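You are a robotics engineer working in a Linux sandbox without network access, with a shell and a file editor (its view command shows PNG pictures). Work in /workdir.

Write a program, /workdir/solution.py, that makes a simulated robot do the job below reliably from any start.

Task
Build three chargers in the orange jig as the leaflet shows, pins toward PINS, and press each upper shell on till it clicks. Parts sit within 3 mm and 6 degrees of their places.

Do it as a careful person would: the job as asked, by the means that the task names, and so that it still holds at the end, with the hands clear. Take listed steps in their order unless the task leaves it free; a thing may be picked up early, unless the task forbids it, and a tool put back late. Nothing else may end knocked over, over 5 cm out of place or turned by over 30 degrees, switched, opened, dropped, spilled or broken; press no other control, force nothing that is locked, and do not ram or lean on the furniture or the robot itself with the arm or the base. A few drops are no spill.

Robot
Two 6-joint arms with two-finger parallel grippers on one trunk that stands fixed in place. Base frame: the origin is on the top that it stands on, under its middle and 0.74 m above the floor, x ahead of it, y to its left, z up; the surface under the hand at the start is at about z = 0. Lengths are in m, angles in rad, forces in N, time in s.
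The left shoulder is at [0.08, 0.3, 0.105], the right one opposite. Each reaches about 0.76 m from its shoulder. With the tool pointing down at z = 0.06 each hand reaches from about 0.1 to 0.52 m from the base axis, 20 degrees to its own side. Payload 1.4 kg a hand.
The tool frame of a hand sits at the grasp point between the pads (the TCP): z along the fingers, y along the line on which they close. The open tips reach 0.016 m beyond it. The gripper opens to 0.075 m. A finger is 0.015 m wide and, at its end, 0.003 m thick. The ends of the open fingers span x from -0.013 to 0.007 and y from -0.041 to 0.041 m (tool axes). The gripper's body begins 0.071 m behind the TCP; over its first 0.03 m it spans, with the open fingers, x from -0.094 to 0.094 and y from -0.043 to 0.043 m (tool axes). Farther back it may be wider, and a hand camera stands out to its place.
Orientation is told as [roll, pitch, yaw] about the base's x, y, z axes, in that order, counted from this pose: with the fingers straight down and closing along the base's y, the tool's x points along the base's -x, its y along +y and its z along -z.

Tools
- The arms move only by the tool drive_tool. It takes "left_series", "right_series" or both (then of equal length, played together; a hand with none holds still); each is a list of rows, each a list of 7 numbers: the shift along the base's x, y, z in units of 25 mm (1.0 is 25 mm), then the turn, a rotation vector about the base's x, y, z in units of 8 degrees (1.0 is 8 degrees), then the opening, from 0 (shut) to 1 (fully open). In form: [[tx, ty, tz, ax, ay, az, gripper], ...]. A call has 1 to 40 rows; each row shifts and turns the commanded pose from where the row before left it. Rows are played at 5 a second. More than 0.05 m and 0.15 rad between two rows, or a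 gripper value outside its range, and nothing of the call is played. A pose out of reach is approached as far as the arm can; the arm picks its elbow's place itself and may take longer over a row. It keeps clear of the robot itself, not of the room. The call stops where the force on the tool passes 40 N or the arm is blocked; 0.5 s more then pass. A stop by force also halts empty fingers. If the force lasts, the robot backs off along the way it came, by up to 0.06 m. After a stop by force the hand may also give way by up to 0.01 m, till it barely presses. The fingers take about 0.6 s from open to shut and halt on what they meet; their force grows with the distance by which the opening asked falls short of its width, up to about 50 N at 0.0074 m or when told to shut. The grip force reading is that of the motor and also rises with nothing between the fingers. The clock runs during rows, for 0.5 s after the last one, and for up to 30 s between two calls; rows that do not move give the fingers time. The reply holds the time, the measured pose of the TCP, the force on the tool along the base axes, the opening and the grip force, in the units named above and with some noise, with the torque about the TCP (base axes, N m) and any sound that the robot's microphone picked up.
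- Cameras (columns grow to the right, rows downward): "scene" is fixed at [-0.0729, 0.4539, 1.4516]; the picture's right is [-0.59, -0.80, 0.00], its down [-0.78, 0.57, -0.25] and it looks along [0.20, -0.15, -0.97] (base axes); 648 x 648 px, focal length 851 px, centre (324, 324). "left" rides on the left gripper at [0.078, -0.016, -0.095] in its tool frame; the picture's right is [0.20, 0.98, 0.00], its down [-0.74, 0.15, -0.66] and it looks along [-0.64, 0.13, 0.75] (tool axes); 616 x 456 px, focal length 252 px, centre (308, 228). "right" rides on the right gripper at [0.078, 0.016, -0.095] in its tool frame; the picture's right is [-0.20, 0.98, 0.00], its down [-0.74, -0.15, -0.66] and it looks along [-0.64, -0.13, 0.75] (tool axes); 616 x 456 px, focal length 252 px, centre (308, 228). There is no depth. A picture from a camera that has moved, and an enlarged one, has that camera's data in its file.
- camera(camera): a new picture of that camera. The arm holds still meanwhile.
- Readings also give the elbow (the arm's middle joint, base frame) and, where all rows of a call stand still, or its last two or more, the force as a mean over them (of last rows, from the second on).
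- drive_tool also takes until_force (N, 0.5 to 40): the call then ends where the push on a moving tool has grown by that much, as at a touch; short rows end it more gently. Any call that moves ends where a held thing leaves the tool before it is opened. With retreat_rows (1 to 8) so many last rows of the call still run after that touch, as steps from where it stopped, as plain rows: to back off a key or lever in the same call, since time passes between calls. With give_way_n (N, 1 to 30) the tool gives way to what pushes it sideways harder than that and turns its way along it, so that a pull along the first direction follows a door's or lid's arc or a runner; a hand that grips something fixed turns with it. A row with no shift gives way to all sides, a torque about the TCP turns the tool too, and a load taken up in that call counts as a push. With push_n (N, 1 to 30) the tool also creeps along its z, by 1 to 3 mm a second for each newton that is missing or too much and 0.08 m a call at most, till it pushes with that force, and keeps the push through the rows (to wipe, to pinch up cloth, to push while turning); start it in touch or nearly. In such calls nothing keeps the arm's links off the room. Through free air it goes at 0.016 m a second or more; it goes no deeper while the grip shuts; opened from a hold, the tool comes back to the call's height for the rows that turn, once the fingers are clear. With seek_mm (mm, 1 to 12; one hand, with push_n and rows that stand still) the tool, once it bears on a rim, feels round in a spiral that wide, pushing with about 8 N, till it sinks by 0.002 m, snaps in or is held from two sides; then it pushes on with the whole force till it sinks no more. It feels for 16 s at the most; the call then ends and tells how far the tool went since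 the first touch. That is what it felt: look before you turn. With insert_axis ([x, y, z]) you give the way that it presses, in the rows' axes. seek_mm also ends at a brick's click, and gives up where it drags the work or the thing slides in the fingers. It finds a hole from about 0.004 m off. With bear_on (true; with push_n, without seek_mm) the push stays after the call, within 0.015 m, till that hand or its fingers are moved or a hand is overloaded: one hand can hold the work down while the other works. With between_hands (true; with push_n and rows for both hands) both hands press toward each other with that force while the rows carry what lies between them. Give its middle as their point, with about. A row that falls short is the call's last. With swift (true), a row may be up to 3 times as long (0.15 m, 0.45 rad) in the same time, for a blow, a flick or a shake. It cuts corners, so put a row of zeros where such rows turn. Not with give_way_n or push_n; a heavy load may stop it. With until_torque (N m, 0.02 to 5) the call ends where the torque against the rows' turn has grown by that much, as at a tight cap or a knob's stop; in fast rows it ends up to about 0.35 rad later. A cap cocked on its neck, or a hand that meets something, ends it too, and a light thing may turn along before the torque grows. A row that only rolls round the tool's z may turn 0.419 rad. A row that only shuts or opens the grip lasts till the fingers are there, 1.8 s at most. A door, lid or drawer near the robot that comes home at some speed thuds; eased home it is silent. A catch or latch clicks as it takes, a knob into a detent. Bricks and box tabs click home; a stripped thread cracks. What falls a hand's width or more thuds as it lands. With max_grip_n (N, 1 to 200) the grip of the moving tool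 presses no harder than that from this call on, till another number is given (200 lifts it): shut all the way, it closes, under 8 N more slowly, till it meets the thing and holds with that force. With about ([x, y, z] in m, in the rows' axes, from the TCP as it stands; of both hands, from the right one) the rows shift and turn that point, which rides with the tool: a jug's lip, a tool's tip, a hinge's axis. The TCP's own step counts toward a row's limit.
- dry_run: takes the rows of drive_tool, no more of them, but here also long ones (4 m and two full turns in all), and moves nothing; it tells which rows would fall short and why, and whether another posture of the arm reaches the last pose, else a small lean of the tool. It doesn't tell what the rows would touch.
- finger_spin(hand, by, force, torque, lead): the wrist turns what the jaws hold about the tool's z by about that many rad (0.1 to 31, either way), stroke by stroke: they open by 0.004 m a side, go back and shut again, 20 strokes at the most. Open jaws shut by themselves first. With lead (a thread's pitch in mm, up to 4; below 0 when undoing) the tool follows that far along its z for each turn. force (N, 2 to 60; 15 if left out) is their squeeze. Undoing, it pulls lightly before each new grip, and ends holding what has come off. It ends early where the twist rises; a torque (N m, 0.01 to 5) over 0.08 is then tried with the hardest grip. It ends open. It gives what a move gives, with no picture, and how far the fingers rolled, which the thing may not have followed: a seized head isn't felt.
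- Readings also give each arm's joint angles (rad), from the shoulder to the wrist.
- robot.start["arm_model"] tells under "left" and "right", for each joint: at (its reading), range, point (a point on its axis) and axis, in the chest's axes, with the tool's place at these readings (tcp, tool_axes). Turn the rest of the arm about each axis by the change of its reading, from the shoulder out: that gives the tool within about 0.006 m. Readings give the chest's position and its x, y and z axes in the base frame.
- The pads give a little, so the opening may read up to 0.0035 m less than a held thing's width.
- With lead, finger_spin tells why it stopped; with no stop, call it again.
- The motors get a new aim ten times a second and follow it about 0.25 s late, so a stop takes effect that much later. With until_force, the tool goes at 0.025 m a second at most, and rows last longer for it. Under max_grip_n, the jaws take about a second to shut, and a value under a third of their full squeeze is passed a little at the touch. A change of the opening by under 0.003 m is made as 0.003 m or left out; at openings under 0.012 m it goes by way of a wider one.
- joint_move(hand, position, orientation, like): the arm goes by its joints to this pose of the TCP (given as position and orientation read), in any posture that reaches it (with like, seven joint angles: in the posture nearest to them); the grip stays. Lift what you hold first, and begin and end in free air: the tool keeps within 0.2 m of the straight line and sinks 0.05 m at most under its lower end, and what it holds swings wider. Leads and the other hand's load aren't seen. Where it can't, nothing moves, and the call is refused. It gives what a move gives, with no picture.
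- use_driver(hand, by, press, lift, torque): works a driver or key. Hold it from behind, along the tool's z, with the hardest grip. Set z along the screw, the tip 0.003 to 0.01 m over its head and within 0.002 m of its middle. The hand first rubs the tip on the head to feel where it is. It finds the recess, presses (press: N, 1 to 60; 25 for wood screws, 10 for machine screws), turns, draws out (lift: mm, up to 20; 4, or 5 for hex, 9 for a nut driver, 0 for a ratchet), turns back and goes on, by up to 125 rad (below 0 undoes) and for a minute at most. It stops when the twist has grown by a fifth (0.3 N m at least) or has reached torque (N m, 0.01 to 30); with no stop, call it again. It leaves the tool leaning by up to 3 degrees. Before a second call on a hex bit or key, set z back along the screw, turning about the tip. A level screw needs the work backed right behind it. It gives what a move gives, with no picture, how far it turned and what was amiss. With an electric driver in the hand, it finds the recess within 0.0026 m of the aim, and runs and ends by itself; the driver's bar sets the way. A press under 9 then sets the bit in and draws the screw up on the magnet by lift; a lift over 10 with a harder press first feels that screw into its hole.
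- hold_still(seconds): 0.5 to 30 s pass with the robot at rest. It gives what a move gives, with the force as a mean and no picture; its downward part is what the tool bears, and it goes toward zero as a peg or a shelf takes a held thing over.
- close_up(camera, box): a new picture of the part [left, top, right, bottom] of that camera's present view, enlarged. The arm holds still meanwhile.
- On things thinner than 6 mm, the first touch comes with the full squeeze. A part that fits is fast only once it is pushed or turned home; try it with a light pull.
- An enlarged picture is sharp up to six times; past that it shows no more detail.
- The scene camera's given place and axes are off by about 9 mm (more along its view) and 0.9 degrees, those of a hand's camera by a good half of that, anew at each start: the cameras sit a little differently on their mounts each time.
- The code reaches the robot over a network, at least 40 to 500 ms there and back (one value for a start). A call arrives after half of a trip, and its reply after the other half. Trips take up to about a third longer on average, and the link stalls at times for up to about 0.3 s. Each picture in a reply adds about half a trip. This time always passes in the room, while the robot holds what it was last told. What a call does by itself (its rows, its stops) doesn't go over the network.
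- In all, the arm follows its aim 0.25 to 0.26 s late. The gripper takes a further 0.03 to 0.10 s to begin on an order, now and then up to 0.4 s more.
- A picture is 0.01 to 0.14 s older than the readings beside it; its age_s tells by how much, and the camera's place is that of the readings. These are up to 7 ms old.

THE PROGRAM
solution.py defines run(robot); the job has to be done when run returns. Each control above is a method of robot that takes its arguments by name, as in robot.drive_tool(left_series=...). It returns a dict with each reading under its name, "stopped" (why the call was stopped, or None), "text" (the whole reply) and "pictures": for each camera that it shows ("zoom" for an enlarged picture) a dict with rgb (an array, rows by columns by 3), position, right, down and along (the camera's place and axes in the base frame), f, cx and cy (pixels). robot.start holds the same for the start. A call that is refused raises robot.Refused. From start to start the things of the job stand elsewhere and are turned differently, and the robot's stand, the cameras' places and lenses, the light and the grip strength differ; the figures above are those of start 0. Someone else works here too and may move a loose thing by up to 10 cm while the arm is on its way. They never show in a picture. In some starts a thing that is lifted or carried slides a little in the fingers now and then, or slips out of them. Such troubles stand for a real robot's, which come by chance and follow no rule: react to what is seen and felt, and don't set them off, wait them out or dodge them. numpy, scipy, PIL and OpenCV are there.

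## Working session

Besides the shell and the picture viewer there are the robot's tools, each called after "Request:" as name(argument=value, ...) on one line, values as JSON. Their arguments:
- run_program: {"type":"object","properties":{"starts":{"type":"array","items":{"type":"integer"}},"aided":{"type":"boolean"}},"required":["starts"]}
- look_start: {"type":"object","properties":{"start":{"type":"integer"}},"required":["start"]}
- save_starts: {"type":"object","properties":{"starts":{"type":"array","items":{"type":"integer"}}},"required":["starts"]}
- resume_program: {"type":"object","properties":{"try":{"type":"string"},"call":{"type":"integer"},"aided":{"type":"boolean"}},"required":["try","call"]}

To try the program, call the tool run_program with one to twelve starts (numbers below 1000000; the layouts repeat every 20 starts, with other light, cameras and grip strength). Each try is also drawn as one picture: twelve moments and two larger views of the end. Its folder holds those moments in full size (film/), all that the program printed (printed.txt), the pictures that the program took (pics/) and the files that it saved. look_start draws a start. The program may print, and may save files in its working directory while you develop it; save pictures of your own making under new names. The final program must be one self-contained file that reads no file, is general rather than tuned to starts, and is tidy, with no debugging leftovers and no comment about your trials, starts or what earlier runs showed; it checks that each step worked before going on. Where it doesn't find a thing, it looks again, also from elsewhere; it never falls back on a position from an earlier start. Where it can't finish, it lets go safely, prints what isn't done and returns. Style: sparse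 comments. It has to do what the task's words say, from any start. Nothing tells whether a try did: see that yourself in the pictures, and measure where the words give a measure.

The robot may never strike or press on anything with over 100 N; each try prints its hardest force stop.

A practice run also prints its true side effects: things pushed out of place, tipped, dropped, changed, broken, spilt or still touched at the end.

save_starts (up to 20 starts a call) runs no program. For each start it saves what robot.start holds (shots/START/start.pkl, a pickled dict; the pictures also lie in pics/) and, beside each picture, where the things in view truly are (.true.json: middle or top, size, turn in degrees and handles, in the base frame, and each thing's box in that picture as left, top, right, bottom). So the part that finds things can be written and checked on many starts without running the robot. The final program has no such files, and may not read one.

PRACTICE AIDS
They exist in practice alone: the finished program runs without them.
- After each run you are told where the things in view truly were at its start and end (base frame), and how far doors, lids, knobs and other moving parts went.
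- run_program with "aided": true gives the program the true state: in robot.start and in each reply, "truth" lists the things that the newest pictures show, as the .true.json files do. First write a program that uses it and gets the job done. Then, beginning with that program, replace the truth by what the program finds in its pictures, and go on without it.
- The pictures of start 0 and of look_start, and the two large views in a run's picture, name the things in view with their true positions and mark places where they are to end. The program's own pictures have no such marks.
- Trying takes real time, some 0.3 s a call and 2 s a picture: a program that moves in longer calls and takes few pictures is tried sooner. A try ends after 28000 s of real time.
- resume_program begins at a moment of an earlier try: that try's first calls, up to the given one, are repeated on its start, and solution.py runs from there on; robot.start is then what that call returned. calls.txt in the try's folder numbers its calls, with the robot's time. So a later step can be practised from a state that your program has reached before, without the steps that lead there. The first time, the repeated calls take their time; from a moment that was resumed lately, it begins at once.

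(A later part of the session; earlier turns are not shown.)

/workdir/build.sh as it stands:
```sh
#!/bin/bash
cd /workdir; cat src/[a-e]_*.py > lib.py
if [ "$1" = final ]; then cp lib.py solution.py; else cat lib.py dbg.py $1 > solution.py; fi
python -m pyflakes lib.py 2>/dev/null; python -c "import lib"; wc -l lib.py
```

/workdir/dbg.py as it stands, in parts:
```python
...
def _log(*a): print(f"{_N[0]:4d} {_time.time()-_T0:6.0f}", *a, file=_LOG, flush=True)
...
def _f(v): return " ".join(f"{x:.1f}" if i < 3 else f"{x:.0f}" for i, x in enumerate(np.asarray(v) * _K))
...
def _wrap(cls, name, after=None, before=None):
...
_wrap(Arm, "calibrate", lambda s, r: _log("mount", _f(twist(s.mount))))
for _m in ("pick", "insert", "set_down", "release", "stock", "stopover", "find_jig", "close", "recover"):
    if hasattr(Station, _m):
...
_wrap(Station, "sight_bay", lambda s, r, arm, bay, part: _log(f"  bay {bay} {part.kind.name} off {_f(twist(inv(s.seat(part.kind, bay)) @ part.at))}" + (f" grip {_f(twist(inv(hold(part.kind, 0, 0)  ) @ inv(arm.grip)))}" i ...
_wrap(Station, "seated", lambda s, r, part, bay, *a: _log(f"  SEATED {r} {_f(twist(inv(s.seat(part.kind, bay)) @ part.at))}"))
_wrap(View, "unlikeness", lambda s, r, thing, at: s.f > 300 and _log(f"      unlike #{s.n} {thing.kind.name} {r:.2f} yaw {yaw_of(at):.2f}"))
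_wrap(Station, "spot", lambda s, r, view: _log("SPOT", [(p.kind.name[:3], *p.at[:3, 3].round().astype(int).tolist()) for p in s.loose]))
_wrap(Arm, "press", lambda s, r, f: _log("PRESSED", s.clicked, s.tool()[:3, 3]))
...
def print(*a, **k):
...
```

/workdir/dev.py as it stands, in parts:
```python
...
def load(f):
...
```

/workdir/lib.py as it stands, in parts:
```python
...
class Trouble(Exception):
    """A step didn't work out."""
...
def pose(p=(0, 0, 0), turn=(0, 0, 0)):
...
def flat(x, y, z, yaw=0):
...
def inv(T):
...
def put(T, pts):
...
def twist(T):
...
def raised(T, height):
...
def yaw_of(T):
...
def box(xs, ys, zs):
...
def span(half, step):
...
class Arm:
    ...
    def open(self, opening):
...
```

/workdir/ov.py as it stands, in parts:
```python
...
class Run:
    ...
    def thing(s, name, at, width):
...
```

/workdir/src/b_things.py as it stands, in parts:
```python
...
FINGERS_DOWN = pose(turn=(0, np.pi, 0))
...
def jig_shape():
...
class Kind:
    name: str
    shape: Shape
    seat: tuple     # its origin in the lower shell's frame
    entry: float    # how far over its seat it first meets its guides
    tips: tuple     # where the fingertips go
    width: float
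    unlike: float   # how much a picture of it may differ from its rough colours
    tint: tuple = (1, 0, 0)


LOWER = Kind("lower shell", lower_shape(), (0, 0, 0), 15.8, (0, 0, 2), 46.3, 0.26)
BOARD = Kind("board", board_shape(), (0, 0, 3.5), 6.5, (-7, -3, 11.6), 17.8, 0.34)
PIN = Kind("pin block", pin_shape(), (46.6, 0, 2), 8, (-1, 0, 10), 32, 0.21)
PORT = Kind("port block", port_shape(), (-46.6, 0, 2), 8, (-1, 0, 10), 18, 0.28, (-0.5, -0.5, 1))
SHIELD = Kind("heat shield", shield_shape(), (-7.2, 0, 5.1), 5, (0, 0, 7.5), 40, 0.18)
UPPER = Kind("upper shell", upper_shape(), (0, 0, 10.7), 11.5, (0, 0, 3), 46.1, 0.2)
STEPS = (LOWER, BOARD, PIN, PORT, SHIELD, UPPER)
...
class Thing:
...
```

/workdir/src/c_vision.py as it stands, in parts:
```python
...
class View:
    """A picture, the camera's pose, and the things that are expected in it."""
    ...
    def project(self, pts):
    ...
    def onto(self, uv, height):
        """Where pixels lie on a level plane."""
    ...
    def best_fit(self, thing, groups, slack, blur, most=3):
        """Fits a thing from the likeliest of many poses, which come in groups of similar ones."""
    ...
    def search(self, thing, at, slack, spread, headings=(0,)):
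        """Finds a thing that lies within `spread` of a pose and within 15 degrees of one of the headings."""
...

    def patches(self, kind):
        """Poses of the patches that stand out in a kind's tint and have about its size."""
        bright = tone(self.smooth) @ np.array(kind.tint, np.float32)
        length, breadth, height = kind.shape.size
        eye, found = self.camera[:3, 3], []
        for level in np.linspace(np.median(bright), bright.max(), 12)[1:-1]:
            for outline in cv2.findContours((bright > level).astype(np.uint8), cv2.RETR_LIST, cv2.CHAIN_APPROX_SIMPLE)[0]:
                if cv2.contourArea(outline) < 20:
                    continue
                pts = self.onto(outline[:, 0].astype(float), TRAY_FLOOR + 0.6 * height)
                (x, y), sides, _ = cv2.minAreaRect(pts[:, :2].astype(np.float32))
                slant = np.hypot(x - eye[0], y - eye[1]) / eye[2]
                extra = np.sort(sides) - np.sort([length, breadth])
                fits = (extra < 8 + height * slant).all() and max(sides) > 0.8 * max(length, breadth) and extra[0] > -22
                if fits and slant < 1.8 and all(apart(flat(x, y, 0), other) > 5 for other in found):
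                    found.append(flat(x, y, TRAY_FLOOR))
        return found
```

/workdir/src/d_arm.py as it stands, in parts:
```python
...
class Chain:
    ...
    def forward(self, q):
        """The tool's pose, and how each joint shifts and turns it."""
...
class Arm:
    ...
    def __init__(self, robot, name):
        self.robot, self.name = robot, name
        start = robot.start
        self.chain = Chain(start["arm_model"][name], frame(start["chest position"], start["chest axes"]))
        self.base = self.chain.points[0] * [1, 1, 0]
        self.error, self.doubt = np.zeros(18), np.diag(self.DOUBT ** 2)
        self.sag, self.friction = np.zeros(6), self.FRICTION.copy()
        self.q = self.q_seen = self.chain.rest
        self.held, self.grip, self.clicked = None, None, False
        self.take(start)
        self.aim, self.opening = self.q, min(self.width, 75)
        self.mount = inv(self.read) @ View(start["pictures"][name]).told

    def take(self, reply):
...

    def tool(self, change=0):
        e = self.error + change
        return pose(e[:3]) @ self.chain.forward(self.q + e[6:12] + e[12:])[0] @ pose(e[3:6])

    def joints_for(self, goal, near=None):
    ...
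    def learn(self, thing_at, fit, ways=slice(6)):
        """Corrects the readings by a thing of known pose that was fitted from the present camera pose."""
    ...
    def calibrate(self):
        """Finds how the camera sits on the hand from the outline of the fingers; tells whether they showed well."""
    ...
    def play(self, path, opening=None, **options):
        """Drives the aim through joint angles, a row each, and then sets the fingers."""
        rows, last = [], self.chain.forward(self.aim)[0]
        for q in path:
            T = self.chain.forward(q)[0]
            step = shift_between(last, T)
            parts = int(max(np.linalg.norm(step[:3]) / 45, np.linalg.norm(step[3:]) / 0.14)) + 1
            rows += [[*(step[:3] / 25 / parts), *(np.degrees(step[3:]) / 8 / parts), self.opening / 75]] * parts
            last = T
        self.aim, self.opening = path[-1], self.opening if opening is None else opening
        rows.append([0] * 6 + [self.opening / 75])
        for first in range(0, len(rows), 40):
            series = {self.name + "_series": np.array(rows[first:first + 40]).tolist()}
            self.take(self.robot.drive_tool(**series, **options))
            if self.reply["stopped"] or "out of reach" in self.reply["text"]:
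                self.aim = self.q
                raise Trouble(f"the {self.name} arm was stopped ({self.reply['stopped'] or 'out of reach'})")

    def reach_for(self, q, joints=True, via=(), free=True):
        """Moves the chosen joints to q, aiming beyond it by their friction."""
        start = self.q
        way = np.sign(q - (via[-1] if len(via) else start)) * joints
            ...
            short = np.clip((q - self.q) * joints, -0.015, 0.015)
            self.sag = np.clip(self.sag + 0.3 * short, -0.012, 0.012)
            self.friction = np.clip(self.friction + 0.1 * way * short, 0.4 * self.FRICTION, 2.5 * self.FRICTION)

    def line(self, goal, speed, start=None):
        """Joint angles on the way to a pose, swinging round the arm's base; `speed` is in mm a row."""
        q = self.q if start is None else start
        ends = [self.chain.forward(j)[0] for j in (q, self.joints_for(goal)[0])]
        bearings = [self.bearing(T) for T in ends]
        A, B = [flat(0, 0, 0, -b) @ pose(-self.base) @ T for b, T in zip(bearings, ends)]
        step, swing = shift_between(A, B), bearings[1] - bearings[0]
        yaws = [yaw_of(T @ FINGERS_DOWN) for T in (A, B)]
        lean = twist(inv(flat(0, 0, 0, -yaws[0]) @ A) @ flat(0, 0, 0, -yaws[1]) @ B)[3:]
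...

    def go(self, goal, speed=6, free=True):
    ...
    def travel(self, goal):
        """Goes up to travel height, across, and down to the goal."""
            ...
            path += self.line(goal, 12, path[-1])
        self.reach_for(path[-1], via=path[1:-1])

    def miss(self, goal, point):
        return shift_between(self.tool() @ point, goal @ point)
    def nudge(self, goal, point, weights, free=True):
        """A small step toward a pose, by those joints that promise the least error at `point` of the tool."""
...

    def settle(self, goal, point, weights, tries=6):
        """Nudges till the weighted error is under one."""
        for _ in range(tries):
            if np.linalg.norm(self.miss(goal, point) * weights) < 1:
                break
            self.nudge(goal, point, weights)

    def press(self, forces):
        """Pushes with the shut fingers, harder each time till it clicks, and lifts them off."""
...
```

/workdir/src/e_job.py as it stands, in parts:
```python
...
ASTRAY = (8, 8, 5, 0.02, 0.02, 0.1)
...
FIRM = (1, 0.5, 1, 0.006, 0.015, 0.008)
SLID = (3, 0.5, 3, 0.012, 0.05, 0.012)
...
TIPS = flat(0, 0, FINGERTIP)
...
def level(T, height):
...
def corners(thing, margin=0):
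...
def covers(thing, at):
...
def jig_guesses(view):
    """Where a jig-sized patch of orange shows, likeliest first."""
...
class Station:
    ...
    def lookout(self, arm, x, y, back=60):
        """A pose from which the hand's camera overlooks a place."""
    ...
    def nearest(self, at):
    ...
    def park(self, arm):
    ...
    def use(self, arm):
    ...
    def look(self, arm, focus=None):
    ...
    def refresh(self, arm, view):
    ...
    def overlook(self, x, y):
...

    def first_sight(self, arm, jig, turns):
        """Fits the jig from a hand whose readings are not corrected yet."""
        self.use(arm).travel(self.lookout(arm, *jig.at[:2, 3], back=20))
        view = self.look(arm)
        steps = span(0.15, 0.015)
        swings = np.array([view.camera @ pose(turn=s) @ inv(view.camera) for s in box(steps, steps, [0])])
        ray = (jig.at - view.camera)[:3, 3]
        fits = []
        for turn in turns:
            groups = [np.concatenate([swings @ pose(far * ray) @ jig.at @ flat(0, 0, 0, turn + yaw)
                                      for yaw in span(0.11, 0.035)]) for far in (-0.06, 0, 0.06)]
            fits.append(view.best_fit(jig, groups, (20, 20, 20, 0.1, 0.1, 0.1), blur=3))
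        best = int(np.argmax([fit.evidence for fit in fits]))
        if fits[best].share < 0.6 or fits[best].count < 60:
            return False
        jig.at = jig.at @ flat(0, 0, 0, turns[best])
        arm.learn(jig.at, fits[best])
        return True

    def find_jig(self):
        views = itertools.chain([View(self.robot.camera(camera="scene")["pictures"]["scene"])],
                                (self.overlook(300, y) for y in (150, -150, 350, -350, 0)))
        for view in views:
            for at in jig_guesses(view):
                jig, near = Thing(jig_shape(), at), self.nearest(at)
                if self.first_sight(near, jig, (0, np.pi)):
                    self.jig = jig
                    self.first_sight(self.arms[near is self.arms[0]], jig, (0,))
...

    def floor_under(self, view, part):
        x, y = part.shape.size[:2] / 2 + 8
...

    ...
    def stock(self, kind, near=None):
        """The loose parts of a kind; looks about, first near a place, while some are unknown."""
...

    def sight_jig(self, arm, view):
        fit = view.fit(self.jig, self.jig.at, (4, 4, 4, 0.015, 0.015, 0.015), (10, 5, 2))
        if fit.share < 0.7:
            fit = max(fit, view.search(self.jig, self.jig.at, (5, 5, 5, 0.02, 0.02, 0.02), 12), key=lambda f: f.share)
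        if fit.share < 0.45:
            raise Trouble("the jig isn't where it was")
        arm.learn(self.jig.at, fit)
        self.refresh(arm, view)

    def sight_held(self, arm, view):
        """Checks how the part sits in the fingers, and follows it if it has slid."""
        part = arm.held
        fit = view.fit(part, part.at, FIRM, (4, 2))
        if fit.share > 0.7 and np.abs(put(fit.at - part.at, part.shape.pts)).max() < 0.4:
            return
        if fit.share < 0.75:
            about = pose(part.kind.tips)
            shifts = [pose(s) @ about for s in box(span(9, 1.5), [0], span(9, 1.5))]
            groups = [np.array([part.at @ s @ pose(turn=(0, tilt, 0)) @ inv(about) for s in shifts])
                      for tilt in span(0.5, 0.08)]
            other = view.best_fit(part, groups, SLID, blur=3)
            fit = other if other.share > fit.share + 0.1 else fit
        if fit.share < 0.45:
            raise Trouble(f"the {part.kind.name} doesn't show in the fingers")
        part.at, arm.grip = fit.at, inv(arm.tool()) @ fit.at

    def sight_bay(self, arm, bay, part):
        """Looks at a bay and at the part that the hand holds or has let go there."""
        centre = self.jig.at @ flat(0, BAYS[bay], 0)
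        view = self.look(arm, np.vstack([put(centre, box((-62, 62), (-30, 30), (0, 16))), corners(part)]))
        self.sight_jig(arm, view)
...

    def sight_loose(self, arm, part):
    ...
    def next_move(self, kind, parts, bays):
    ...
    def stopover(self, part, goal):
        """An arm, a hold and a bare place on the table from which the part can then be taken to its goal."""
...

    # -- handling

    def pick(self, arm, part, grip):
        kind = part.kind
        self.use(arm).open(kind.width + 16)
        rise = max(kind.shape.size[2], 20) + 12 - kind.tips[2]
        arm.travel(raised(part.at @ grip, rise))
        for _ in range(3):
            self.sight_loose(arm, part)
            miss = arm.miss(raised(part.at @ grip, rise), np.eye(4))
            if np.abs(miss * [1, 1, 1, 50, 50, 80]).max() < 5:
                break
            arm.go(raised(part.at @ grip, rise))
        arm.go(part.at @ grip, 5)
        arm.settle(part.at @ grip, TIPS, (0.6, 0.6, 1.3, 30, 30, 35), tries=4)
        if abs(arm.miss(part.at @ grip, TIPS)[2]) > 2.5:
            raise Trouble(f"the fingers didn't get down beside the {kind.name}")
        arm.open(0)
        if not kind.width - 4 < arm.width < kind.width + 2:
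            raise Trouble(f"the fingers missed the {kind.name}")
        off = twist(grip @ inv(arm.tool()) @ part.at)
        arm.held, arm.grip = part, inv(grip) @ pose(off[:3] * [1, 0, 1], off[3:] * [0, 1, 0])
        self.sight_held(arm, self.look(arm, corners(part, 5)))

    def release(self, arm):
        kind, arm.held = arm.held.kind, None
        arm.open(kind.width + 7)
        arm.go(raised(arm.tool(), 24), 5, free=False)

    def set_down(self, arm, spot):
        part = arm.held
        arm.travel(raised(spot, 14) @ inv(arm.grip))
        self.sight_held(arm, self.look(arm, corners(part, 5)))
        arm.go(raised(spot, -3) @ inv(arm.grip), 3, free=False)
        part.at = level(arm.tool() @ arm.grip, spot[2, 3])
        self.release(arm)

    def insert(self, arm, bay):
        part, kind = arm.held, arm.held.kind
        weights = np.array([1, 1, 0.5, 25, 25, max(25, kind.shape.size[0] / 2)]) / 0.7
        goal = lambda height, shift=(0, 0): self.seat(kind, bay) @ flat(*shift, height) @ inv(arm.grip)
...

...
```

```bash
cd /workdir && grep -n "INSERT\|RELEASE" runs/019_start20/log.txt | sed -n 1,60p | cut -c1-120 | tail -12; awk '/INSERT/{n++} n==7' runs/019_start20/log.txt | head -50 | cut -c1-220
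```

```text
938: 404   1152 INSERT left 1
972: 422   1196 RELEASE left
999: 437   1245 RELEASE right
1015: 447   1271 INSERT left 2
1037: 456   1292 RELEASE left
1063: 467   1313 INSERT left 1
1131: 506   1398 RELEASE left
1162: 524   1429 INSERT left 0
1181: 535   1457 RELEASE left
1212: 556   1512 RELEASE right
1232: 570   1541 INSERT left 2
1269: 592   1589 RELEASE left
 183    617 INSERT left 0
 184    630    l move28 111111 at [341.7 348.1  65.4] miss 0.5 1.5 -0.8 -1 1 -1 | dq [-5.  4. -1. -2. -1. -6.] sag [-4.  1. -4. -2. -1. -4.] F [0.2, 0.3, 1.4] w 31.2
 185    632     fit #185 jig 0.90/166 at [295.13 274.68   9.84] d -0.9 2.7 -2.2 6 -0 1
 185    632     fit #185 pin block 0.66/80 at [343.89 345.37  38.5 ] d 0.2 -0.1 -0.3 -0 -11 -3
 185    632     best #185 pin block 0.75/76 at [347.02 345.41  37.82] d 3.3 0.0 -1.0 -4 -133 -18
 185    632     fit #185 lower shell 0.91/180 at [296.   349.55  11.99] d -0.6 -0.0 -0.1 -0 1 4
 185    632   bay 0 pin block off 1.3 -4.2 24.5 -5 -18 -8 grip -0.3 0.2 -2.9 2 7 0
 186    636    l move4 111111 at [341.5 349.6  54.1] miss 0.4 0.2 -0.3 1 4 3 | dq [-0.  5. -4.  3.  1.  3.] sag [-4.  2. -5. -1. -1. -3.] F [-0.3, -0.2, 1.9] w 31.2
 187    638     fit #187 jig 0.93/169 at [295.28 273.29  10.83] d -0.7 1.3 -1.2 4 -2 1
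 187    638     fit #187 pin block 0.74/80 at [343.14 348.74  25.34] d 0.3 0.1 -0.3 1 -4 -2
 187    638     fit #187 lower shell 0.92/181 at [296.   349.6   11.99] d -0.0 0.0 -0.0 -0 -0 1
 187    638   bay 0 pin block off 0.3 -1.0 11.6 -3 -4 -4 grip -0.3 0.2 -2.9 2 7 0
 188    641    l move0 100000 at [341.5 350.4  55.1] miss 0.4 -0.6 -0.6 1 -2 -1 | dq [ 2. -0.  2. -4.  1.  1.] sag [-3.  2. -5. -1. -1. -3.] F [-0.2, -0.5, -0.1] w 31.2
 189    643    l move0 000001 at [341.5 350.   55.1] miss 0.1 0.1 -0.0 -1 -2 2 | dq [-1. -1.  1. -2. -2.  1.] sag [-3.  2. -5. -1. -1. -3.] F [0.4, 0.4, -0.5] w 31.2
 190    644    l move0 000001 at [341.2 349.7  55.3] miss 0.2 0.3 -0.2 0 0 3 | dq [-1.  1. -1. -1.  0.  2.] sag [-3.  2. -5. -1. -1. -2.] F [-0.1, -1.0, -1.0] w 31.2
 191    646    l move0 010101 at [342.2 349.9  54.1] miss -0.4 0.0 -0.3 -1 3 -1 | dq [-0.  2. -1.  2. -1. -1.] sag [-3.  3. -5. -1. -1. -3.] F [-2.4, -0.1, -0.5] w 31.2
 192    648     fit #192 jig 0.97/163 at [295.83 271.55  11.64] d -0.2 -0.5 -0.4 2 -2 -1
 192    648     fit #192 pin block 0.79/79 at [343.23 350.58  25.  ] d 0.3 0.0 -0.1 -1 -6 -0
 192    648     fit #192 lower shell 0.92/177 at [296.   349.55  11.99] d -0.0 -0.1 0.0 0 0 0
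 192    648   bay 0 pin block off 0.3 1.0 11.1 -1 -2 1 grip -0.3 0.2 -2.9 2 7 0
 193    650    l move0 100001 at [341.6 350.2  54.6] miss 0.6 -0.3 -0.6 1 -2 1 | dq [ 1.  1.  1. -4.  1.  3.] sag [-3.  3. -5. -1. -1. -2.] F [-0.6, 0.0, -0.9] w 31.2
 194    652     fit #194 jig 0.96/169 at [295.45 271.79  12.23] d -0.5 -0.2 0.2 1 -1 -1
 194    652     fit #194 pin block 0.78/80 at [342.97 350.59  24.82] d 0.4 0.1 -0.4 -0 -4 -1
 194    652     fit #194 lower shell 0.93/181 at [296.   349.56  12.  ] d 0.0 0.0 0.0 0 0 -1
 194    652   bay 0 pin block off 0.4 1.0 10.8 -1 -4 2 grip -0.0 0.0 -3.3 2 11 -1
 195    654    l move0 100001 at [341.6 350.3  54.2] miss 0.4 -0.6 -0.1 1 -2 1 | dq [ 2. -1.  1. -2.  1.  3.] sag [-2.  3. -5. -1. -1. -1.] F [-1.3, 0.7, -0.2] w 31.2
 196    655     fit #196 jig 0.96/168 at [295.75 271.84  11.85] d -0.2 -0.2 -0.1 1 -0 -1
 196    655     fit #196 pin block 0.77/80 at [342.72 350.56  24.8 ] d 0.1 0.0 -0.1 0 -1 -0
 196    656     fit #196 lower shell 0.90/180 at [296.   349.56  11.99] d -0.0 0.0 -0.0 -0 0 0
 196    656   bay 0 pin block off 0.0 1.0 10.9 -2 -2 3 grip -0.0 0.0 -3.3 2 11 -1
 197    658    l move0 110100 at [340.7 349.8  49.3] miss 1.2 -0.0 0.3 -0 -5 1 | dq [-0. -0. -2. -3. -1.  1.] sag [-2.  3. -5. -1. -1. -1.] F [-5.3, 0.3, -1.5] w 31.2
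 198    663    l move5 111111 at [342.6 349.9  42.5] miss -0.9 -0.3 -2.3 -2 6 1 | dq [-0.  5.  5. -3. -2.  1.] sag [-2.  3. -5. -1. -1. -1.] F [4.0, 0.5, 3.8] w 31.2
 199    666     fit #199 jig 0.94/189 at [295.8  272.27  10.83] d -0.2 0.3 -1.2 3 -2 -2
 199    666     fit #199 pin block 0.74/77 at [344.48 349.97  13.41] d 1.0 0.1 -0.3 0 -29 -3
 199    666     best #199 pin block 0.82/67 at [346.27 349.99  12.83] d 2.8 0.1 -0.9 -5 -96 -9
 199    666     fit #199 lower shell 0.99/182 at [296.   349.54  11.99] d -0.0 -0.0 -0.0 -0 -0 1
 199    666   bay 0 pin block off 1.9 0.4 -0.6 1 -34 -5 grip 0.1 -0.0 -3.7 2 40 -4
 199    666   SEATED True 1.9 0.4 -0.6 1 -34 -5
 199    666 RELEASE left
 200    669    l open 39 -> 39.1 0.1
 201    672    l move6 111111 at [341.8 349.7  67.7] miss 0.1 0.3 -0.2 -0 -3 -0 | dq [-1. -2.  3. -4. -0. -1.] sag [-2.  3. -5. -1. -1. -1.] F [-0.2, 0.9, -2.4] w 39.1
 202    674     fit #202 jig 0.96/160 at [295.71 272.2   12.19] d -0.3 0.2 0.2 3 3 1
 202    674     fit #202 lower shell 0.81/191 at [296.19 349.61  12.  ] d 0.2 0.1 0.0 0 -0 -1
 202    674   bay 0 pin block off 1.7 0.4 -0.6 1 -34 -4
 202    674     fit #202 pin block 0.79/73 at [342.56 349.65  14.96] d -1.9 -0.3 1.6 -3 37 0
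 202    674   SEATED True -0.2 0.0 1.0 -2 2 -4
 202    674 STOCK pin block 
 202    674 PICK left pin block[365.1  -40.46   4.  ] 
 203    676    l open 48 -> 48.3 0.1
 204    684    l move31 111111 at [360.1 -39.9  48.9] miss 1.2 -0.6 4.2 -7 -15 -3 | dq [  1. -14.   8. -10.   6.  -3.] sag [-2. -1. -2. -4.  1. -2.] F [0.9, -1.1, -0.4] w 48.3
```

```bash
cd /workdir && grep -n "TEXT" runs/019_start24/log.txt | cut -c1-330 | tail -5; tail -22 runs/019_start24/log.txt | cut -c1-200; python - <<'E'
import pickle
r=pickle.load(open('runs/019_start24/rec.pkl','rb'))
print(r['start']['arm_model']['left']['range'])
for c in r['calls'][-4:]: print(c[0], c[2]['left_joint angles'], c[2]['left_position'], c[2]['left_orientation'])
E
```

```text
1845: 931   1934   TEXT ['heard: snap'] None
1894: 964   1996   TEXT ['heard: snap'] None
2081:1074   2192   TEXT ["left hand out of reach, approached as far as the arm can: row 18 (row 18: the arm would meet the robot's body; short by 0.006 m and 0.0 rad)"] None
1066   2174    l move8 111111 at [290.7 117.7  62.3] miss 0.5 -0.1 0.2 3 -2 5 | dq [ 2.  2. -3.  2.  6.  5.] sag [  2.  -4.  12. -11.  -1.  -4.] F [3.2, -1.6, -0.5] w 45.8
1067   2175     fit #1067 jig 0.82/248 at [292.09  39.17  12.56] d 0.1 -0.8 0.6 1 -3 -1
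1067   2175     fit #1067 upper shell 0.86/200 at [292.05 118.36  41.52] d -0.0 0.0 -0.0 1 -0 -0
1067   2175   bay 0 upper shell off -0.5 0.9 18.8 -3 5 -2 grip 1.3 0.1 -1.2 4 -311 5
1068   2177    l move1 111111 at [290.8 116.7  57.9] miss 0.5 0.2 -0.5 4 1 5 | dq [ 1.  5. -3.  3.  5.  5.] sag [  2.  -2.  11. -11.   0.  -3.] F [1.2, -0.8, 1.2] w 45.8
1069   2177     fit #1069 jig 0.81/269 at [291.69  39.96  11.71] d -0.3 -0.0 -0.3 1 1 1
1069   2178     fit #1069 upper shell 0.85/207 at [292.48 116.44  37.99] d -0.1 -0.0 0.0 0 1 -0
1069   2178   bay 0 upper shell off -0.1 -1.1 15.3 -6 -2 -5 grip 1.3 0.1 -1.2 4 -311 5
1070   2179    l move0 010111 at [292.2 117.2  53.8] miss -0.8 -0.3 -1.2 4 5 -6 | dq [ 3.  5. -1.  2. -1. -3.] sag [  2.  -2.  11. -11.   0.  -3.] F [-1.5, 0.0, 0.8] w 45.8
1071   2182    l move7 111111 at [291.7 116.9  47.1] miss -0.3 -0.0 -7.3 -1 10 -4 | dq [ -4.  14.  15. -23.  -9.  -5.] sag [  2.  -2.  11. -11.   0.  -3.] F [-0.3, 1.4, 7.2] w 45.8
1072   2183     fit #1072 jig 0.83/266 at [291.7   39.43  11.7 ] d -0.3 -0.6 -0.3 2 -1 -0
1072   2184     fit #1072 upper shell 0.17/202 at [292.67 117.37  26.83] d -0.8 0.1 -0.3 1 29 3
1072   2184     best #1072 upper shell 0.67/199 at [291.86 117.28  27.6 ] d -1.6 0.0 0.5 -1 119 0
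1072   2184   bay 0 upper shell off -0.7 -0.2 4.9 -0 109 4 grip 2.0 0.1 -0.6 3 -430 5
1072   2184   SEATED False -0.7 -0.2 4.9 -0 109 4
1073   2188    l move8 111111 at [289.6 116.4  62.5] miss 0.9 1.2 -0.7 6 -1 2 | dq [-2.  3. -0. -0.  5. -2.] sag [  2.  -2.  11. -11.   0.  -3.] F [2.0, -1.1, 0.5] w 45.8
1073   2188 PRINT the upper shell won't go into its seat; trying again
1073   2188 RECOVER upper shell[291.67 116.23  42.88] 
1073   2188 SET_DOWN left 
1074   2192   TEXT ["left hand out of reach, approached as far as the arm can: row 18 (row 18: the arm would meet the robot's body; short by 0.006 m and 0.0 rad)"] None
1074   2192 PRINT Not done: the left arm was stopped (out of reach)
1075   2202    l move36 111111 at [179.9 443.8 128.4] miss -1.7 -1.8 6.5 -9 -6 10 | dq [-10.  -5. -21.  30. -11.   1.] sag [-1. -4.  6. -6. -3. -2.] F [-0.7, -2.3, -2.1] w 45.8
[[-2.58309, 3.01942], [-1.53589, 2.05949], [0.0, 0.0], [0.03491, 3.05433], [-1.53589, 1.53589], [0.03491, 3.10669], [-2.05949, 2.05949]]Traceback (most recent call last):
  File "<stdin>", line 4, in <module>
KeyError: 'left_joint angles'
```

```bash
cd /workdir && grep -n "PRINT" runs/019_start34/log.txt | cut -c1-200; awk '/PRINT the board isn.t seated/{print NR; exit}' runs/019_start34/log.txt | while read n; do sed -n "$((n-16)),$((n+14))p" runs/019_start34/log.txt | cut -c1-190; done; cat tmp/onseat.py | head -40
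```

```text
391: 168    545 PRINT the board isn't seated; trying again
866: 437   1185 PRINT the board won't go into its seat; trying again
870: 438   1191 PRINT Not done: the left arm was stopped (stopped in row 14 (left hand): the held thing left the tool; the commanded pose is now the measured one)
 162    527   bay 1 board off 0.9 -0.1 9.9 -1 -11 1 grip -1.2 0.0 0.4 5 158 -2
 163    530    l move0 010100 at [286.2 145.1  46.9] miss 0.4 -0.5 0.4 -2 -2 -1 | dq [ 1. -0. -2. -0. -1. -1.] sag [  0.   2. -10.   6.  -0.   0.] F [-1.3, 2.4, -0.1] w 17.5
 164    534    l move3 111111 at [287.6 145.3  42.1] miss -0.9 -0.5 -2.4 1 4 -5 | dq [ 3.  5.  4. -5. -1. -2.] sag [  0.   2. -10.   6.  -0.   0.] F [-0.6, -0.2, 2.1] w 17.5
 165    536     fit #165 jig 0.85/327 at [292.28 148.96  11.64] d 0.2 1.0 -0.4 -1 3 4
 165    536     fit #165 board 0.78/111 at [293.31 147.12  14.43] d 0.5 0.1 -0.8 0 -4 0
 165    536     fit #165 lower shell 0.77/200 at [291.84 147.49  12.04] d 0.1 -0.1 0.0 -0 -1 -0
 165    536   bay 1 board off 1.5 -0.3 -1.1 0 -7 1 grip -0.9 -0.1 -0.4 5 162 -1
 165    536   SEATED True 1.5 -0.3 -1.1 0 -7 1
 165    536 RELEASE left
 166    539    l open 24.8 -> 24.3 0.1
 167    543    l move6 111111 at [287.3 143.9  67.1] miss -0.8 0.7 -0.3 -0 -1 -4 | dq [ 0. -4.  6. -3.  1. -4.] sag [  0.   2. -10.   6.  -0.   0.] F [0.0, 0.6, -0.4] w 24.3
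 168    545     fit #168 jig 0.91/366 at [291.69 148.46  12.55] d -0.3 0.5 0.6 -0 0 1
 168    545     fit #168 lower shell 0.76/197 at [292.06 147.47  12.04] d 0.2 -0.0 0.0 0 -0 -1
 168    545   bay 1 board off 1.3 -0.3 -1.1 0 -7 2
 168    545     fit #168 board 0.91/132 at [291.57 146.44  17.57] d -1.7 -0.7 3.2 -24 16 3
 168    545   SEATED False -0.5 -1.0 2.0 -24 9 5
 168    545 PRINT the board isn't seated; trying again
 168    545 RECOVER board[291.57 146.44  17.57] 
 169    546    l open 27.8 -> 27.4 0.1
 169    546 STOCK board 
 170    549    l move9 111111 at [237.5 177.3 137.3] miss 0.3 0.4 -2.3 7 5 -2 | dq [ 0.  7.  4. -3.  3. -2.] sag [ 0.  4. -9.  5.  0. -1.] F [3.1, -1.2, 1.3] w 27.4
 171    552     best #171 pin block 0.81/55 at [ 334.51 -102.33    5.35] d -10.3 11.2 1.4 -10 -14 7
 171    552     best #171 pin block 0.65/21 at [353.1  214.71   3.25] d -6.7 -7.5 -0.8 21 2 3104
 171    553     best #171 heat shield 0.74/28 at [348.27 -94.76   5.68] d 10.2 -12.6 1.7 -6 -13 2145
 171    554     best #171 heat shield 0.78/30 at [ 342.31 -103.91    4.68] d -4.1 12.5 0.7 -3 -8 3127
 171    554     best #171 heat shield 0.66/47 at [253.99 -93.82  11.48] d 8.2 21.4 7.5 -63 5 -20
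 171    554     best #171 upper shell 1.00/74 at [ 239.95 -103.83    4.54] d -2.8 3.4 0.5 -5 -11 16
 171    555     best #171 upper shell 1.00/74 at [ 239.96 -103.84    4.53] d -2.5 9.0 0.5 -5 -11 16
 172    559     best #172 upper shell 0.97/190 at [ 240.59 -105.05    3.68] d 0.6 -1.2 -0.9 5 5 -5
 172    559     fit #172 upper shell 0.91/187 at [ 240.57 -105.11    3.61] d 0.6 -1.3 -0.9 1 -8 3140
 172    559       unlike #172 upper shell 0.14 yaw 0.01
import sys,re,collections; sys.path.insert(0,'.')
from ov import *
R=collections.defaultdict(list)
for d in sorted(glob.glob('runs/019_*')):
    r=Run(d); rel=True; jig=None
    for l in open(d+'/log.txt'):
        m=re.search(r'PICK \w+ (\w+)',l)
        if m: kind=[k for k in STEPS if k.name.startswith(m[1])][0]
        m=re.search(r'INSERT \w+ (\d)',l)
        if m: rel=False; bay=int(m[1])
        if 'RELEASE' in l: rel=True
        if "isn't seated" in l: break
        if 'SEATED' in l and (rel or 'True' in l):
            n=int(l.split()[0]); f=[f for f in r.fits(n) if f['name']==kind.name][-1]; v,t=r.setup(f)
            off=np.array(l.split()[-6:],float); seat=f['at']@inv(pose(off[:3],off[3:]/1e3))
            if kind is SHIELD: seat=seat@flat(0,0,0.1)
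            if rel: at=last
            else:
                mid=put(f['at'],kind.shape.centre*[1,1,2]); ray=mid-v.camera[:3,3]; h=seat[2,3]+kind.shape.size[2]
                at=flat(*(mid+ray*(h-mid[2])/ray[2]),yaw_of(f['at']))@pose(-kind.shape.centre*[1,1,2])
            c=v.fit(t,at,(1.5,1,0.1,0.003,0.003,0.02),(5,3,2)); last=c.at
            R[kind.name,'after' if rel else 'held'].append(np.r_[c.share,twist(inv(seat)@c.at)[[0,1,5]]*[1,1,1e3],v.unlikeness(t,c.at)/kind.unlike])
for k,v in R.items():
    v=np.array(v); print(f'{k[0]:12}{k[1]:6}{len(v):3}',' | '.join(' '.join(f'{x:.{p}f}' for x in np.percentile(v[:,i],(0,15,50,85,100))) for i,p in enumerate((2,1,1,0,1))))
```

```bash
cd /workdir && python - <<'E'
import re
def sub(path, old, new):
    s = open(path).read()
    assert s.count(old) == 1, (path, old[:60], s.count(old))
    open(path, "w").write(s.replace(old, new))

B, C, D, J = "src/b_things.py", "src/c_vision.py", "src/d_arm.py", "src/e_job.py"
sub(B, '''    tint: tuple = (1, 0, 0)

''', '''    tint: tuple = (1, 0, 0)

    @property
    def weights(self):
        """How much an error in each of the six ways counts over its seat."""
        return np.array([1, 1, 0.5, 25, 25, max(25, self.shape.size[0] / 2)]) / 0.7

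''')
sub(B, "(0, 0, 10.7), 11.5,", "(0, 0, 10.7), 5.1,")
sub(B, "how far over its seat it first meets its guides", "how far over its seat it meets its guides")

sub(C, '''    def patches(self, kind):''', '''    def sweep(self, thing, heading=0):
        """Finds a big thing from a camera whose own pose is far off."""
        steps = span(0.24, 0.015)
        swings = np.array([self.camera @ pose(turn=s) @ inv(self.camera) for s in box(steps, steps, [0])])
        ray = (thing.at - self.camera)[:3, 3]
        groups = [np.concatenate([swings @ pose(far * ray) @ thing.at @ flat(0, 0, 0, heading + yaw)
                                  for yaw in span(0.11, 0.035)]) for far in (-0.06, 0, 0.06)]
        return self.best_fit(thing, groups, (20, 20, 20, 0.1, 0.1, 0.1), blur=3)

    def on_level(self, thing, height):
        """Fits a thing that stands level at a known height, which pins down how far off it is."""
        top = thing.shape.centre * [1, 1, 2]
        middle = self.onto(self.project(put(thing.at, top)), height + top[2])
        at = flat(*middle, yaw_of(thing.at)) @ pose(-top)
        return self.fit(thing, at, (1.5, 1, 0.1, 0.003, 0.003, 0.02), (5, 3, 2))

    def patches(self, kind):''')

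sub(D, '''        self.sag, self.friction = np.zeros(6), self.FRICTION.copy()
''', '''        self.sag = self.sag_aloft = np.zeros(6)
        self.friction = self.FRICTION
''')
sub(D, "self.sag = np.clip(self.sag + 0.3 * short, -0.012, 0.012)", "self.sag = np.clip(self.sag + 0.35 * short, -0.04, 0.04)")
sub(D, '''        self.reach_for(path[-1], via=path[1:-1])
''', '''        self.reach_for(path[-1], via=path[1:-1])
        self.sag_aloft = self.sag
''')
sub(D, '''        q = self.q if start is None else start
        ends = [self.chain.forward(j)[0] for j in (q, self.joints_for(goal)[0])]
''', '''        q = self.q if start is None else start
        end, short = self.joints_for(goal)
        if short > 5:
            raise Trouble(f"the {self.name} arm doesn't reach")
        ends = [self.chain.forward(j)[0] for j in (q, end)]
''')
sub(D, '''    def settle(self, goal, point, weights, tries=6):
        """Nudges till the weighted error is under one."""
        for _ in range(tries):
            if np.linalg.norm(self.miss(goal, point) * weights) < 1:
                break
            self.nudge(goal, point, weights)
''', '''    def settle(self, goal, point, weights, tries=6, free=True):
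        """Nudges till the weighted error is under one."""
        for _ in range(tries):
            if np.linalg.norm(self.miss(goal, point) * weights) < 1:
                break
            self.nudge(goal, point, weights, free)

    def creep(self, goal, point, weights):
        """Goes down to a pose in short steps, each corrected sideways, unless something holds the hand up."""
        depth = max(0, -self.miss(goal, point)[2])
        for height in np.linspace(depth, 0, int(depth / 3.2) + 2)[1:]:
            self.nudge(raised(goal, height), point, weights * [1, 1, 2, 1, 1, 1], free=False)
            if self.miss(raised(goal, height), point)[2] < -3.5:
                break
''')
sub(D, '''            self.take(self.robot.drive_tool(**series, **options))
''', '''            self.take(self.robot.drive_tool(**series, **options))
''')

s = open(J).read()
a, b = s.index("    def first_sight"), s.index("    def floor_under")
s = s[:a] + '''    def first_sight(self, arm, jig, turns):
        """Fits the jig from a hand whose readings are not corrected yet."""
        for back, aside in ((20, 0), (60, 40), (20, -40)):
            self.use(arm).travel(self.lookout(arm, *put(jig.at, (0, aside, 0))[:2], back))
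            view = self.look(arm)
            fit, turn = max(((view.sweep(jig, turn), turn) for turn in turns), key=lambda pair: pair[0].evidence)
            if fit.share > 0.6 and fit.count >= 40:
                jig.at = jig.at @ flat(0, 0, 0, turn)
                arm.learn(jig.at, fit)
                return True
        return False

    def find_jig(self):
        views = itertools.chain([View(self.robot.camera(camera="scene")["pictures"]["scene"])],
                                (self.overlook(300, y) for y in (150, -150, 350, -350, 0)))
        for view in views:
            for at in jig_guesses(view):
                jig, near = Thing(jig_shape(), at), self.nearest(at)
                if self.first_sight(near, jig, (0, np.pi)):
                    self.jig = jig
                    self.first_sight(self.arms[near is self.arms[0]], jig, (0,))
                    self.places = [put(jig.at, (x, y, 0))[:2] for y in (300, -300, 200, -200, 420, -420, 0)
                                   for x in (-50, 90)]
                    return
        raise Trouble("the jig wasn't found")

''' + s[b:]

a, b = s.index("    def sight_jig"), s.index("    def sight_bay")
s = s[:a] + '''    def sight_jig(self, arm, view):
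        fit = view.fit(self.jig, self.jig.at, (4, 4, 4, 0.015, 0.015, 0.015), (10, 5, 2))
        if fit.share < 0.7:
            fit = max(fit, view.search(self.jig, self.jig.at, (5, 5, 5, 0.02, 0.02, 0.02), 12), key=lambda f: f.share)
        if fit.share < 0.6:
            fit = max(fit, view.sweep(self.jig), key=lambda f: f.evidence)
        if fit.share < 0.5:
            raise Trouble("the jig doesn't show where it was")
        arm.learn(self.jig.at, fit)
        self.refresh(arm, view)

    def sight_held(self, arm, view):
        """Checks how the part sits in the fingers, and follows it if it has slid."""
        part = arm.held
        if not arm.holds():
            raise Trouble(f"the {part.kind.name} slipped out")
        fit = view.fit(part, part.at, FIRM, (4, 2))
        if fit.share > 0.7 and np.abs(put(fit.at - part.at, part.shape.pts)).max() < 0.4:
            return
        if fit.share < 0.75:
            about = pose(part.kind.tips)
            shifts = [pose(s) @ about for s in box(span(9, 1.5), [0], span(9, 1.5))]
            groups = [np.array([part.at @ s @ pose(turn=(0, tilt, 0)) @ inv(about) for s in shifts])
                      for tilt in span(0.5, 0.08)]
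            other = view.best_fit(part, groups, SLID, blur=3)
            fit = other if other.share > fit.share + 0.1 else fit
        if fit.share > 0.45:
            part.at, arm.grip = fit.at, inv(arm.tool()) @ fit.at

''' + s[b:]

a = s.index("    # -- handling")
s = s[:a] + '''    # -- handling

    def pick(self, arm, part, grip):
        kind = part.kind
        self.use(arm).open(kind.width + (8 if covers(self.jig, part.at) else 16))
        rise = max(kind.shape.size[2], 20) + 12 - kind.tips[2]
        arm.travel(raised(part.at @ grip, rise))
        for _ in range(3):
            self.sight_loose(arm, part)
            miss = arm.miss(raised(part.at @ grip, rise), np.eye(4))
            if np.abs(miss * [1, 1, 1, 50, 50, 80]).max() < 5:
                break
            arm.go(raised(part.at @ grip, rise))
        arm.go(part.at @ grip, 5)
        arm.settle(part.at @ grip, TIPS, (0.6, 0.6, 1.3, 30, 30, 35), tries=5)
        if abs(arm.miss(part.at @ grip, TIPS)[2]) > 3:
            raise Trouble(f"the fingers didn't get down beside the {kind.name}")
        arm.open(0)
        off = twist(grip @ inv(arm.tool()) @ part.at)
        arm.held, arm.grip = part, inv(grip) @ pose(off[:3] * [1, 0, 1], off[3:] * [0, 1, 0])
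        arm.origin = part.at, grip
        if not arm.holds():
            raise Trouble(f"the fingers missed the {kind.name}")
        self.sight_held(arm, self.look(arm, corners(part, 5)))

    def release(self, arm):
        kind, arm.held = arm.held.kind, None
        arm.open(kind.width + 7)
        arm.go(raised(arm.tool(), 24), 5, free=False)

    def set_down(self, arm, spot, grip):
        part = arm.held
        over = lambda height: raised(spot @ grip, height + spot[2, 3] - (spot @ grip @ arm.grip)[2, 3])
        arm.travel(over(24))
        self.sight_held(arm, self.look(arm, corners(part, 5)))
        arm.go(over(-3), 3, free=False)
        part.at = level(arm.tool() @ arm.grip, spot[2, 3])
        self.release(arm)

    def hand_for(self, arm, bay, offset):
        """The tool's pose that puts the held part at an offset from its seat."""
        return self.seat(arm.held.kind, bay) @ offset @ inv(arm.grip)

    def steer(self, arm, bay, offset):
        """Brings the held part to an offset from its seat, correcting and looking in turn."""
        kind = arm.held.kind
        if np.linalg.norm(twist(arm.grip @ arm.origin[1])[3:]) > 0.25:
            raise Trouble(f"the {kind.name} has tilted in the fingers")
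        if abs(arm.miss(self.hand_for(arm, bay, offset), arm.grip)[2]) > 4:
            arm.go(self.hand_for(arm, bay, offset), 4)
        for _ in range(4):
            arm.settle(self.hand_for(arm, bay, offset), arm.grip, kind.weights)
            if arm.miss(self.hand_for(arm, bay, offset), arm.grip)[2] < -5:
                raise Trouble(f"something is in the {kind.name}'s way")
            self.sight_bay(arm, bay, arm.held)
            if np.linalg.norm(arm.miss(self.hand_for(arm, bay, offset), arm.grip) * kind.weights) < 1.3:
                break

    def hood(self, arm, bay):
        """Gets the upper shell over the blocks: one corner goes down wide of them, is drawn in, and the rest follows."""
        tilt, wide, snug = np.array([-0.09, -0.055, 0]), (-2.2, 2.2), (0.9, -1)
        hand = lambda xy, height, share=1: self.hand_for(arm, bay, pose((*xy, height), share * tilt))
        for _ in range(4):
            self.steer(arm, bay, pose((*wide, 17.3), tilt))
            arm.nudge(hand(wide, 12.3), arm.grip, UPPER.weights)
            arm.settle(hand(snug, 12.3), arm.grip, UPPER.weights, tries=3, free=False)
            arm.nudge(hand(snug, 11.3, 0.6), arm.grip, UPPER.weights, free=False)
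            arm.nudge(hand(snug, 9.8, 0.2), arm.grip, UPPER.weights, free=False)
            arm.nudge(hand(snug, 7.8, 0), arm.grip, UPPER.weights, free=False)
            self.sight_bay(arm, bay, arm.held)
            if self.offset(arm.held, bay)[2] < 10.3:
                return
        raise Trouble("the upper shell won't go over the blocks")

    def offset(self, part, bay):
        """How far a part's corners are from where they belong, along each axis of its seat."""
        return np.abs(put(inv(self.seat(part.kind, bay)) @ part.at - np.eye(4), part.shape.pts)).max(0)

    def seated(self, view, part, bay):
        seat = self.seat(part.kind, bay)
        if self.offset(part, bay)[2] > 2.8:
            return False
        fit = view.on_level(part, seat[2, 3])
        if fit.share > 0.42:
            part.at = fit.at
        # Only the shield has no pocket that holds it lengthwise.
        lengthwise = abs(twist(inv(seat) @ part.at)[0])
        return (self.offset(part, bay) < 2.8).all() and (part.kind is not SHIELD or lengthwise < 1.3)

    def insert(self, arm, bay):
        part, kind = arm.held, arm.held.kind
        arm.clicked = False
        arm.travel(self.hand_for(arm, bay, flat(0, 0, kind.entry + (21 if kind is UPPER else 14))))
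        self.sight_bay(arm, bay, part)
        if kind is UPPER:
            self.hood(arm, bay)
        for x, y in ((0, 0), (0, 0), (-0.7, 0), (0.7, 0), (0, 0.7), (0, -0.7), (0, 0)):
            self.steer(arm, bay, flat(x, y, kind.entry + 3))
            arm.creep(self.hand_for(arm, bay, flat(x, y, -2.5)), arm.grip, kind.weights)
            if self.seated(self.sight_bay(arm, bay, part), part, bay):
                break
            if kind is SHIELD:
                arm.grip = inv(arm.tool()) @ part.at
        else:
            raise Trouble(f"the {kind.name} won't go into its seat")
        self.release(arm)
        self.confirm(arm, bay, part)
        self.loose.remove(part)
        part.at, self.bays[bay][kind] = self.seat(kind, bay), part

    def confirm(self, arm, bay, part):
        """Looks whether a part that was let go in its seat has stayed there."""
        view = self.sight_bay(arm, bay, part)
        fit = view.on_level(part, self.seat(part.kind, bay)[2, 3])
        if fit.share < 0.6:
            other = view.search(part, part.at, ASTRAY, 12)
            fit = other if other.share > 0.75 else fit
        part.at = fit.at
        if fit.share > 0.6 and (self.offset(part, bay) > 3.2).any():
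            raise Trouble(f"the {part.kind.name} isn't seated")

    def close(self, arm, bay):
        part = self.bays[bay][UPPER]
        for x in (0, 0, 25, -25):
            over = self.seat(UPPER, bay) @ flat(x, 0, part.shape.size[2] + 6) @ TIPS @ FINGERS_DOWN
            arm.open(0)
            arm.go(over, 4)
            arm.settle(over, TIPS, (0.5, 0.5, 0.3, 20, 20, 5), tries=3)
            arm.press((12, 20, 25, 30))
            if arm.clicked:
                return self.closed.add(bay)

    def recover(self, arm):
        """Puts back a part that is still in the fingers, and tells whether that worked."""
        arm.sag = arm.sag_aloft
        try:
            if arm.holds():
                self.set_down(arm, *arm.origin)
                return True
        except Trouble as trouble:
            print(trouble)
        arm.held = None
        arm.open(min(75, max(arm.width + 8, arm.opening)))
        return False

    def fill(self, kind):
        near = None
        for _ in range(10):
            bays = [k for k, bay in enumerate(self.bays) if kind not in bay]
            parts = self.stock(kind, near) if bays else []
            if not parts:
                break
            part, bay, plan = self.next_move(kind, parts, bays)
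            near = None
            try:
                if plan:
                    self.pick(plan[0], part, plan[1])
                    self.insert(plan[0], bay)
                    if kind is UPPER:
                        self.close(plan[0], bay)
                else:
                    arm, grip, spot = self.stopover(part, self.seat(kind, bay))
                    self.pick(arm, part, grip)
                    self.set_down(arm, spot, grip)
            except Replan:
                continue
            except Trouble as trouble:
                print(f"{trouble}; trying again")
                if not self.recover(self.active) and part in self.loose:
                    near = self.active.tool()
                    self.loose.remove(part)
        if any(kind not in bay for bay in self.bays):
            raise Trouble(f"not every {kind.name} is in its place")

    def build(self):
        for arm in self.arms:
            self.calibrate(arm)
        self.find_jig()
        for kind in STEPS:
            self.fill(kind)

    def finish(self):
        for arm in self.arms:
            try:
                self.recover(arm)
                self.park(arm)
            except Trouble as trouble:
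                print(trouble)
        for k, bay in enumerate(self.bays):
            missing = [kind.name for kind in STEPS if kind not in bay] + ["click"] * (k not in self.closed)
            print(f"charger {k + 1}:", "not done, it lacks its " + ", ".join(missing) if missing else "done")


def run(robot):
    station = Station(robot)
    try:
        station.build()
    except Trouble as trouble:
        print(trouble)
    station.finish()
'''
open(J, "w").write(s)
sub(D, "        self.held, self.grip, self.clicked = None, None, False\n", "        self.held = self.grip = self.origin = None\n        self.clicked = False\n")
sub(D, '''    def tool(self, change=0):''', '''    def holds(self):
        return self.held is not None and -4 < self.width - self.held.kind.width < 2

    def tool(self, change=0):''')
s = open("dbg.py").read()
s = s.replace('"find_jig", "close", "recover")', '"find_jig", "close", "recover", "hood", "confirm", "hunt")')
s = s.replace('_wrap(Station, "seated", lambda s, r, part, bay, *a:', '_wrap(Station, "seated", lambda s, r, view, part, bay:')
s = s.replace('_wrap(Station, "spot", lambda s, r, view:', '_wrap(Station, "confirm", lambda s, r, arm, bay, part: _log(f"  CONFIRMED {_f(twist(inv(s.seat(part.kind, bay)) @ part.at))}"))\n_wrap(Station, "spot", lambda s, r, view, *a:')
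open("dbg.py", "w").write(s)
E
./build.sh
```

```text
1238 lib.py
```

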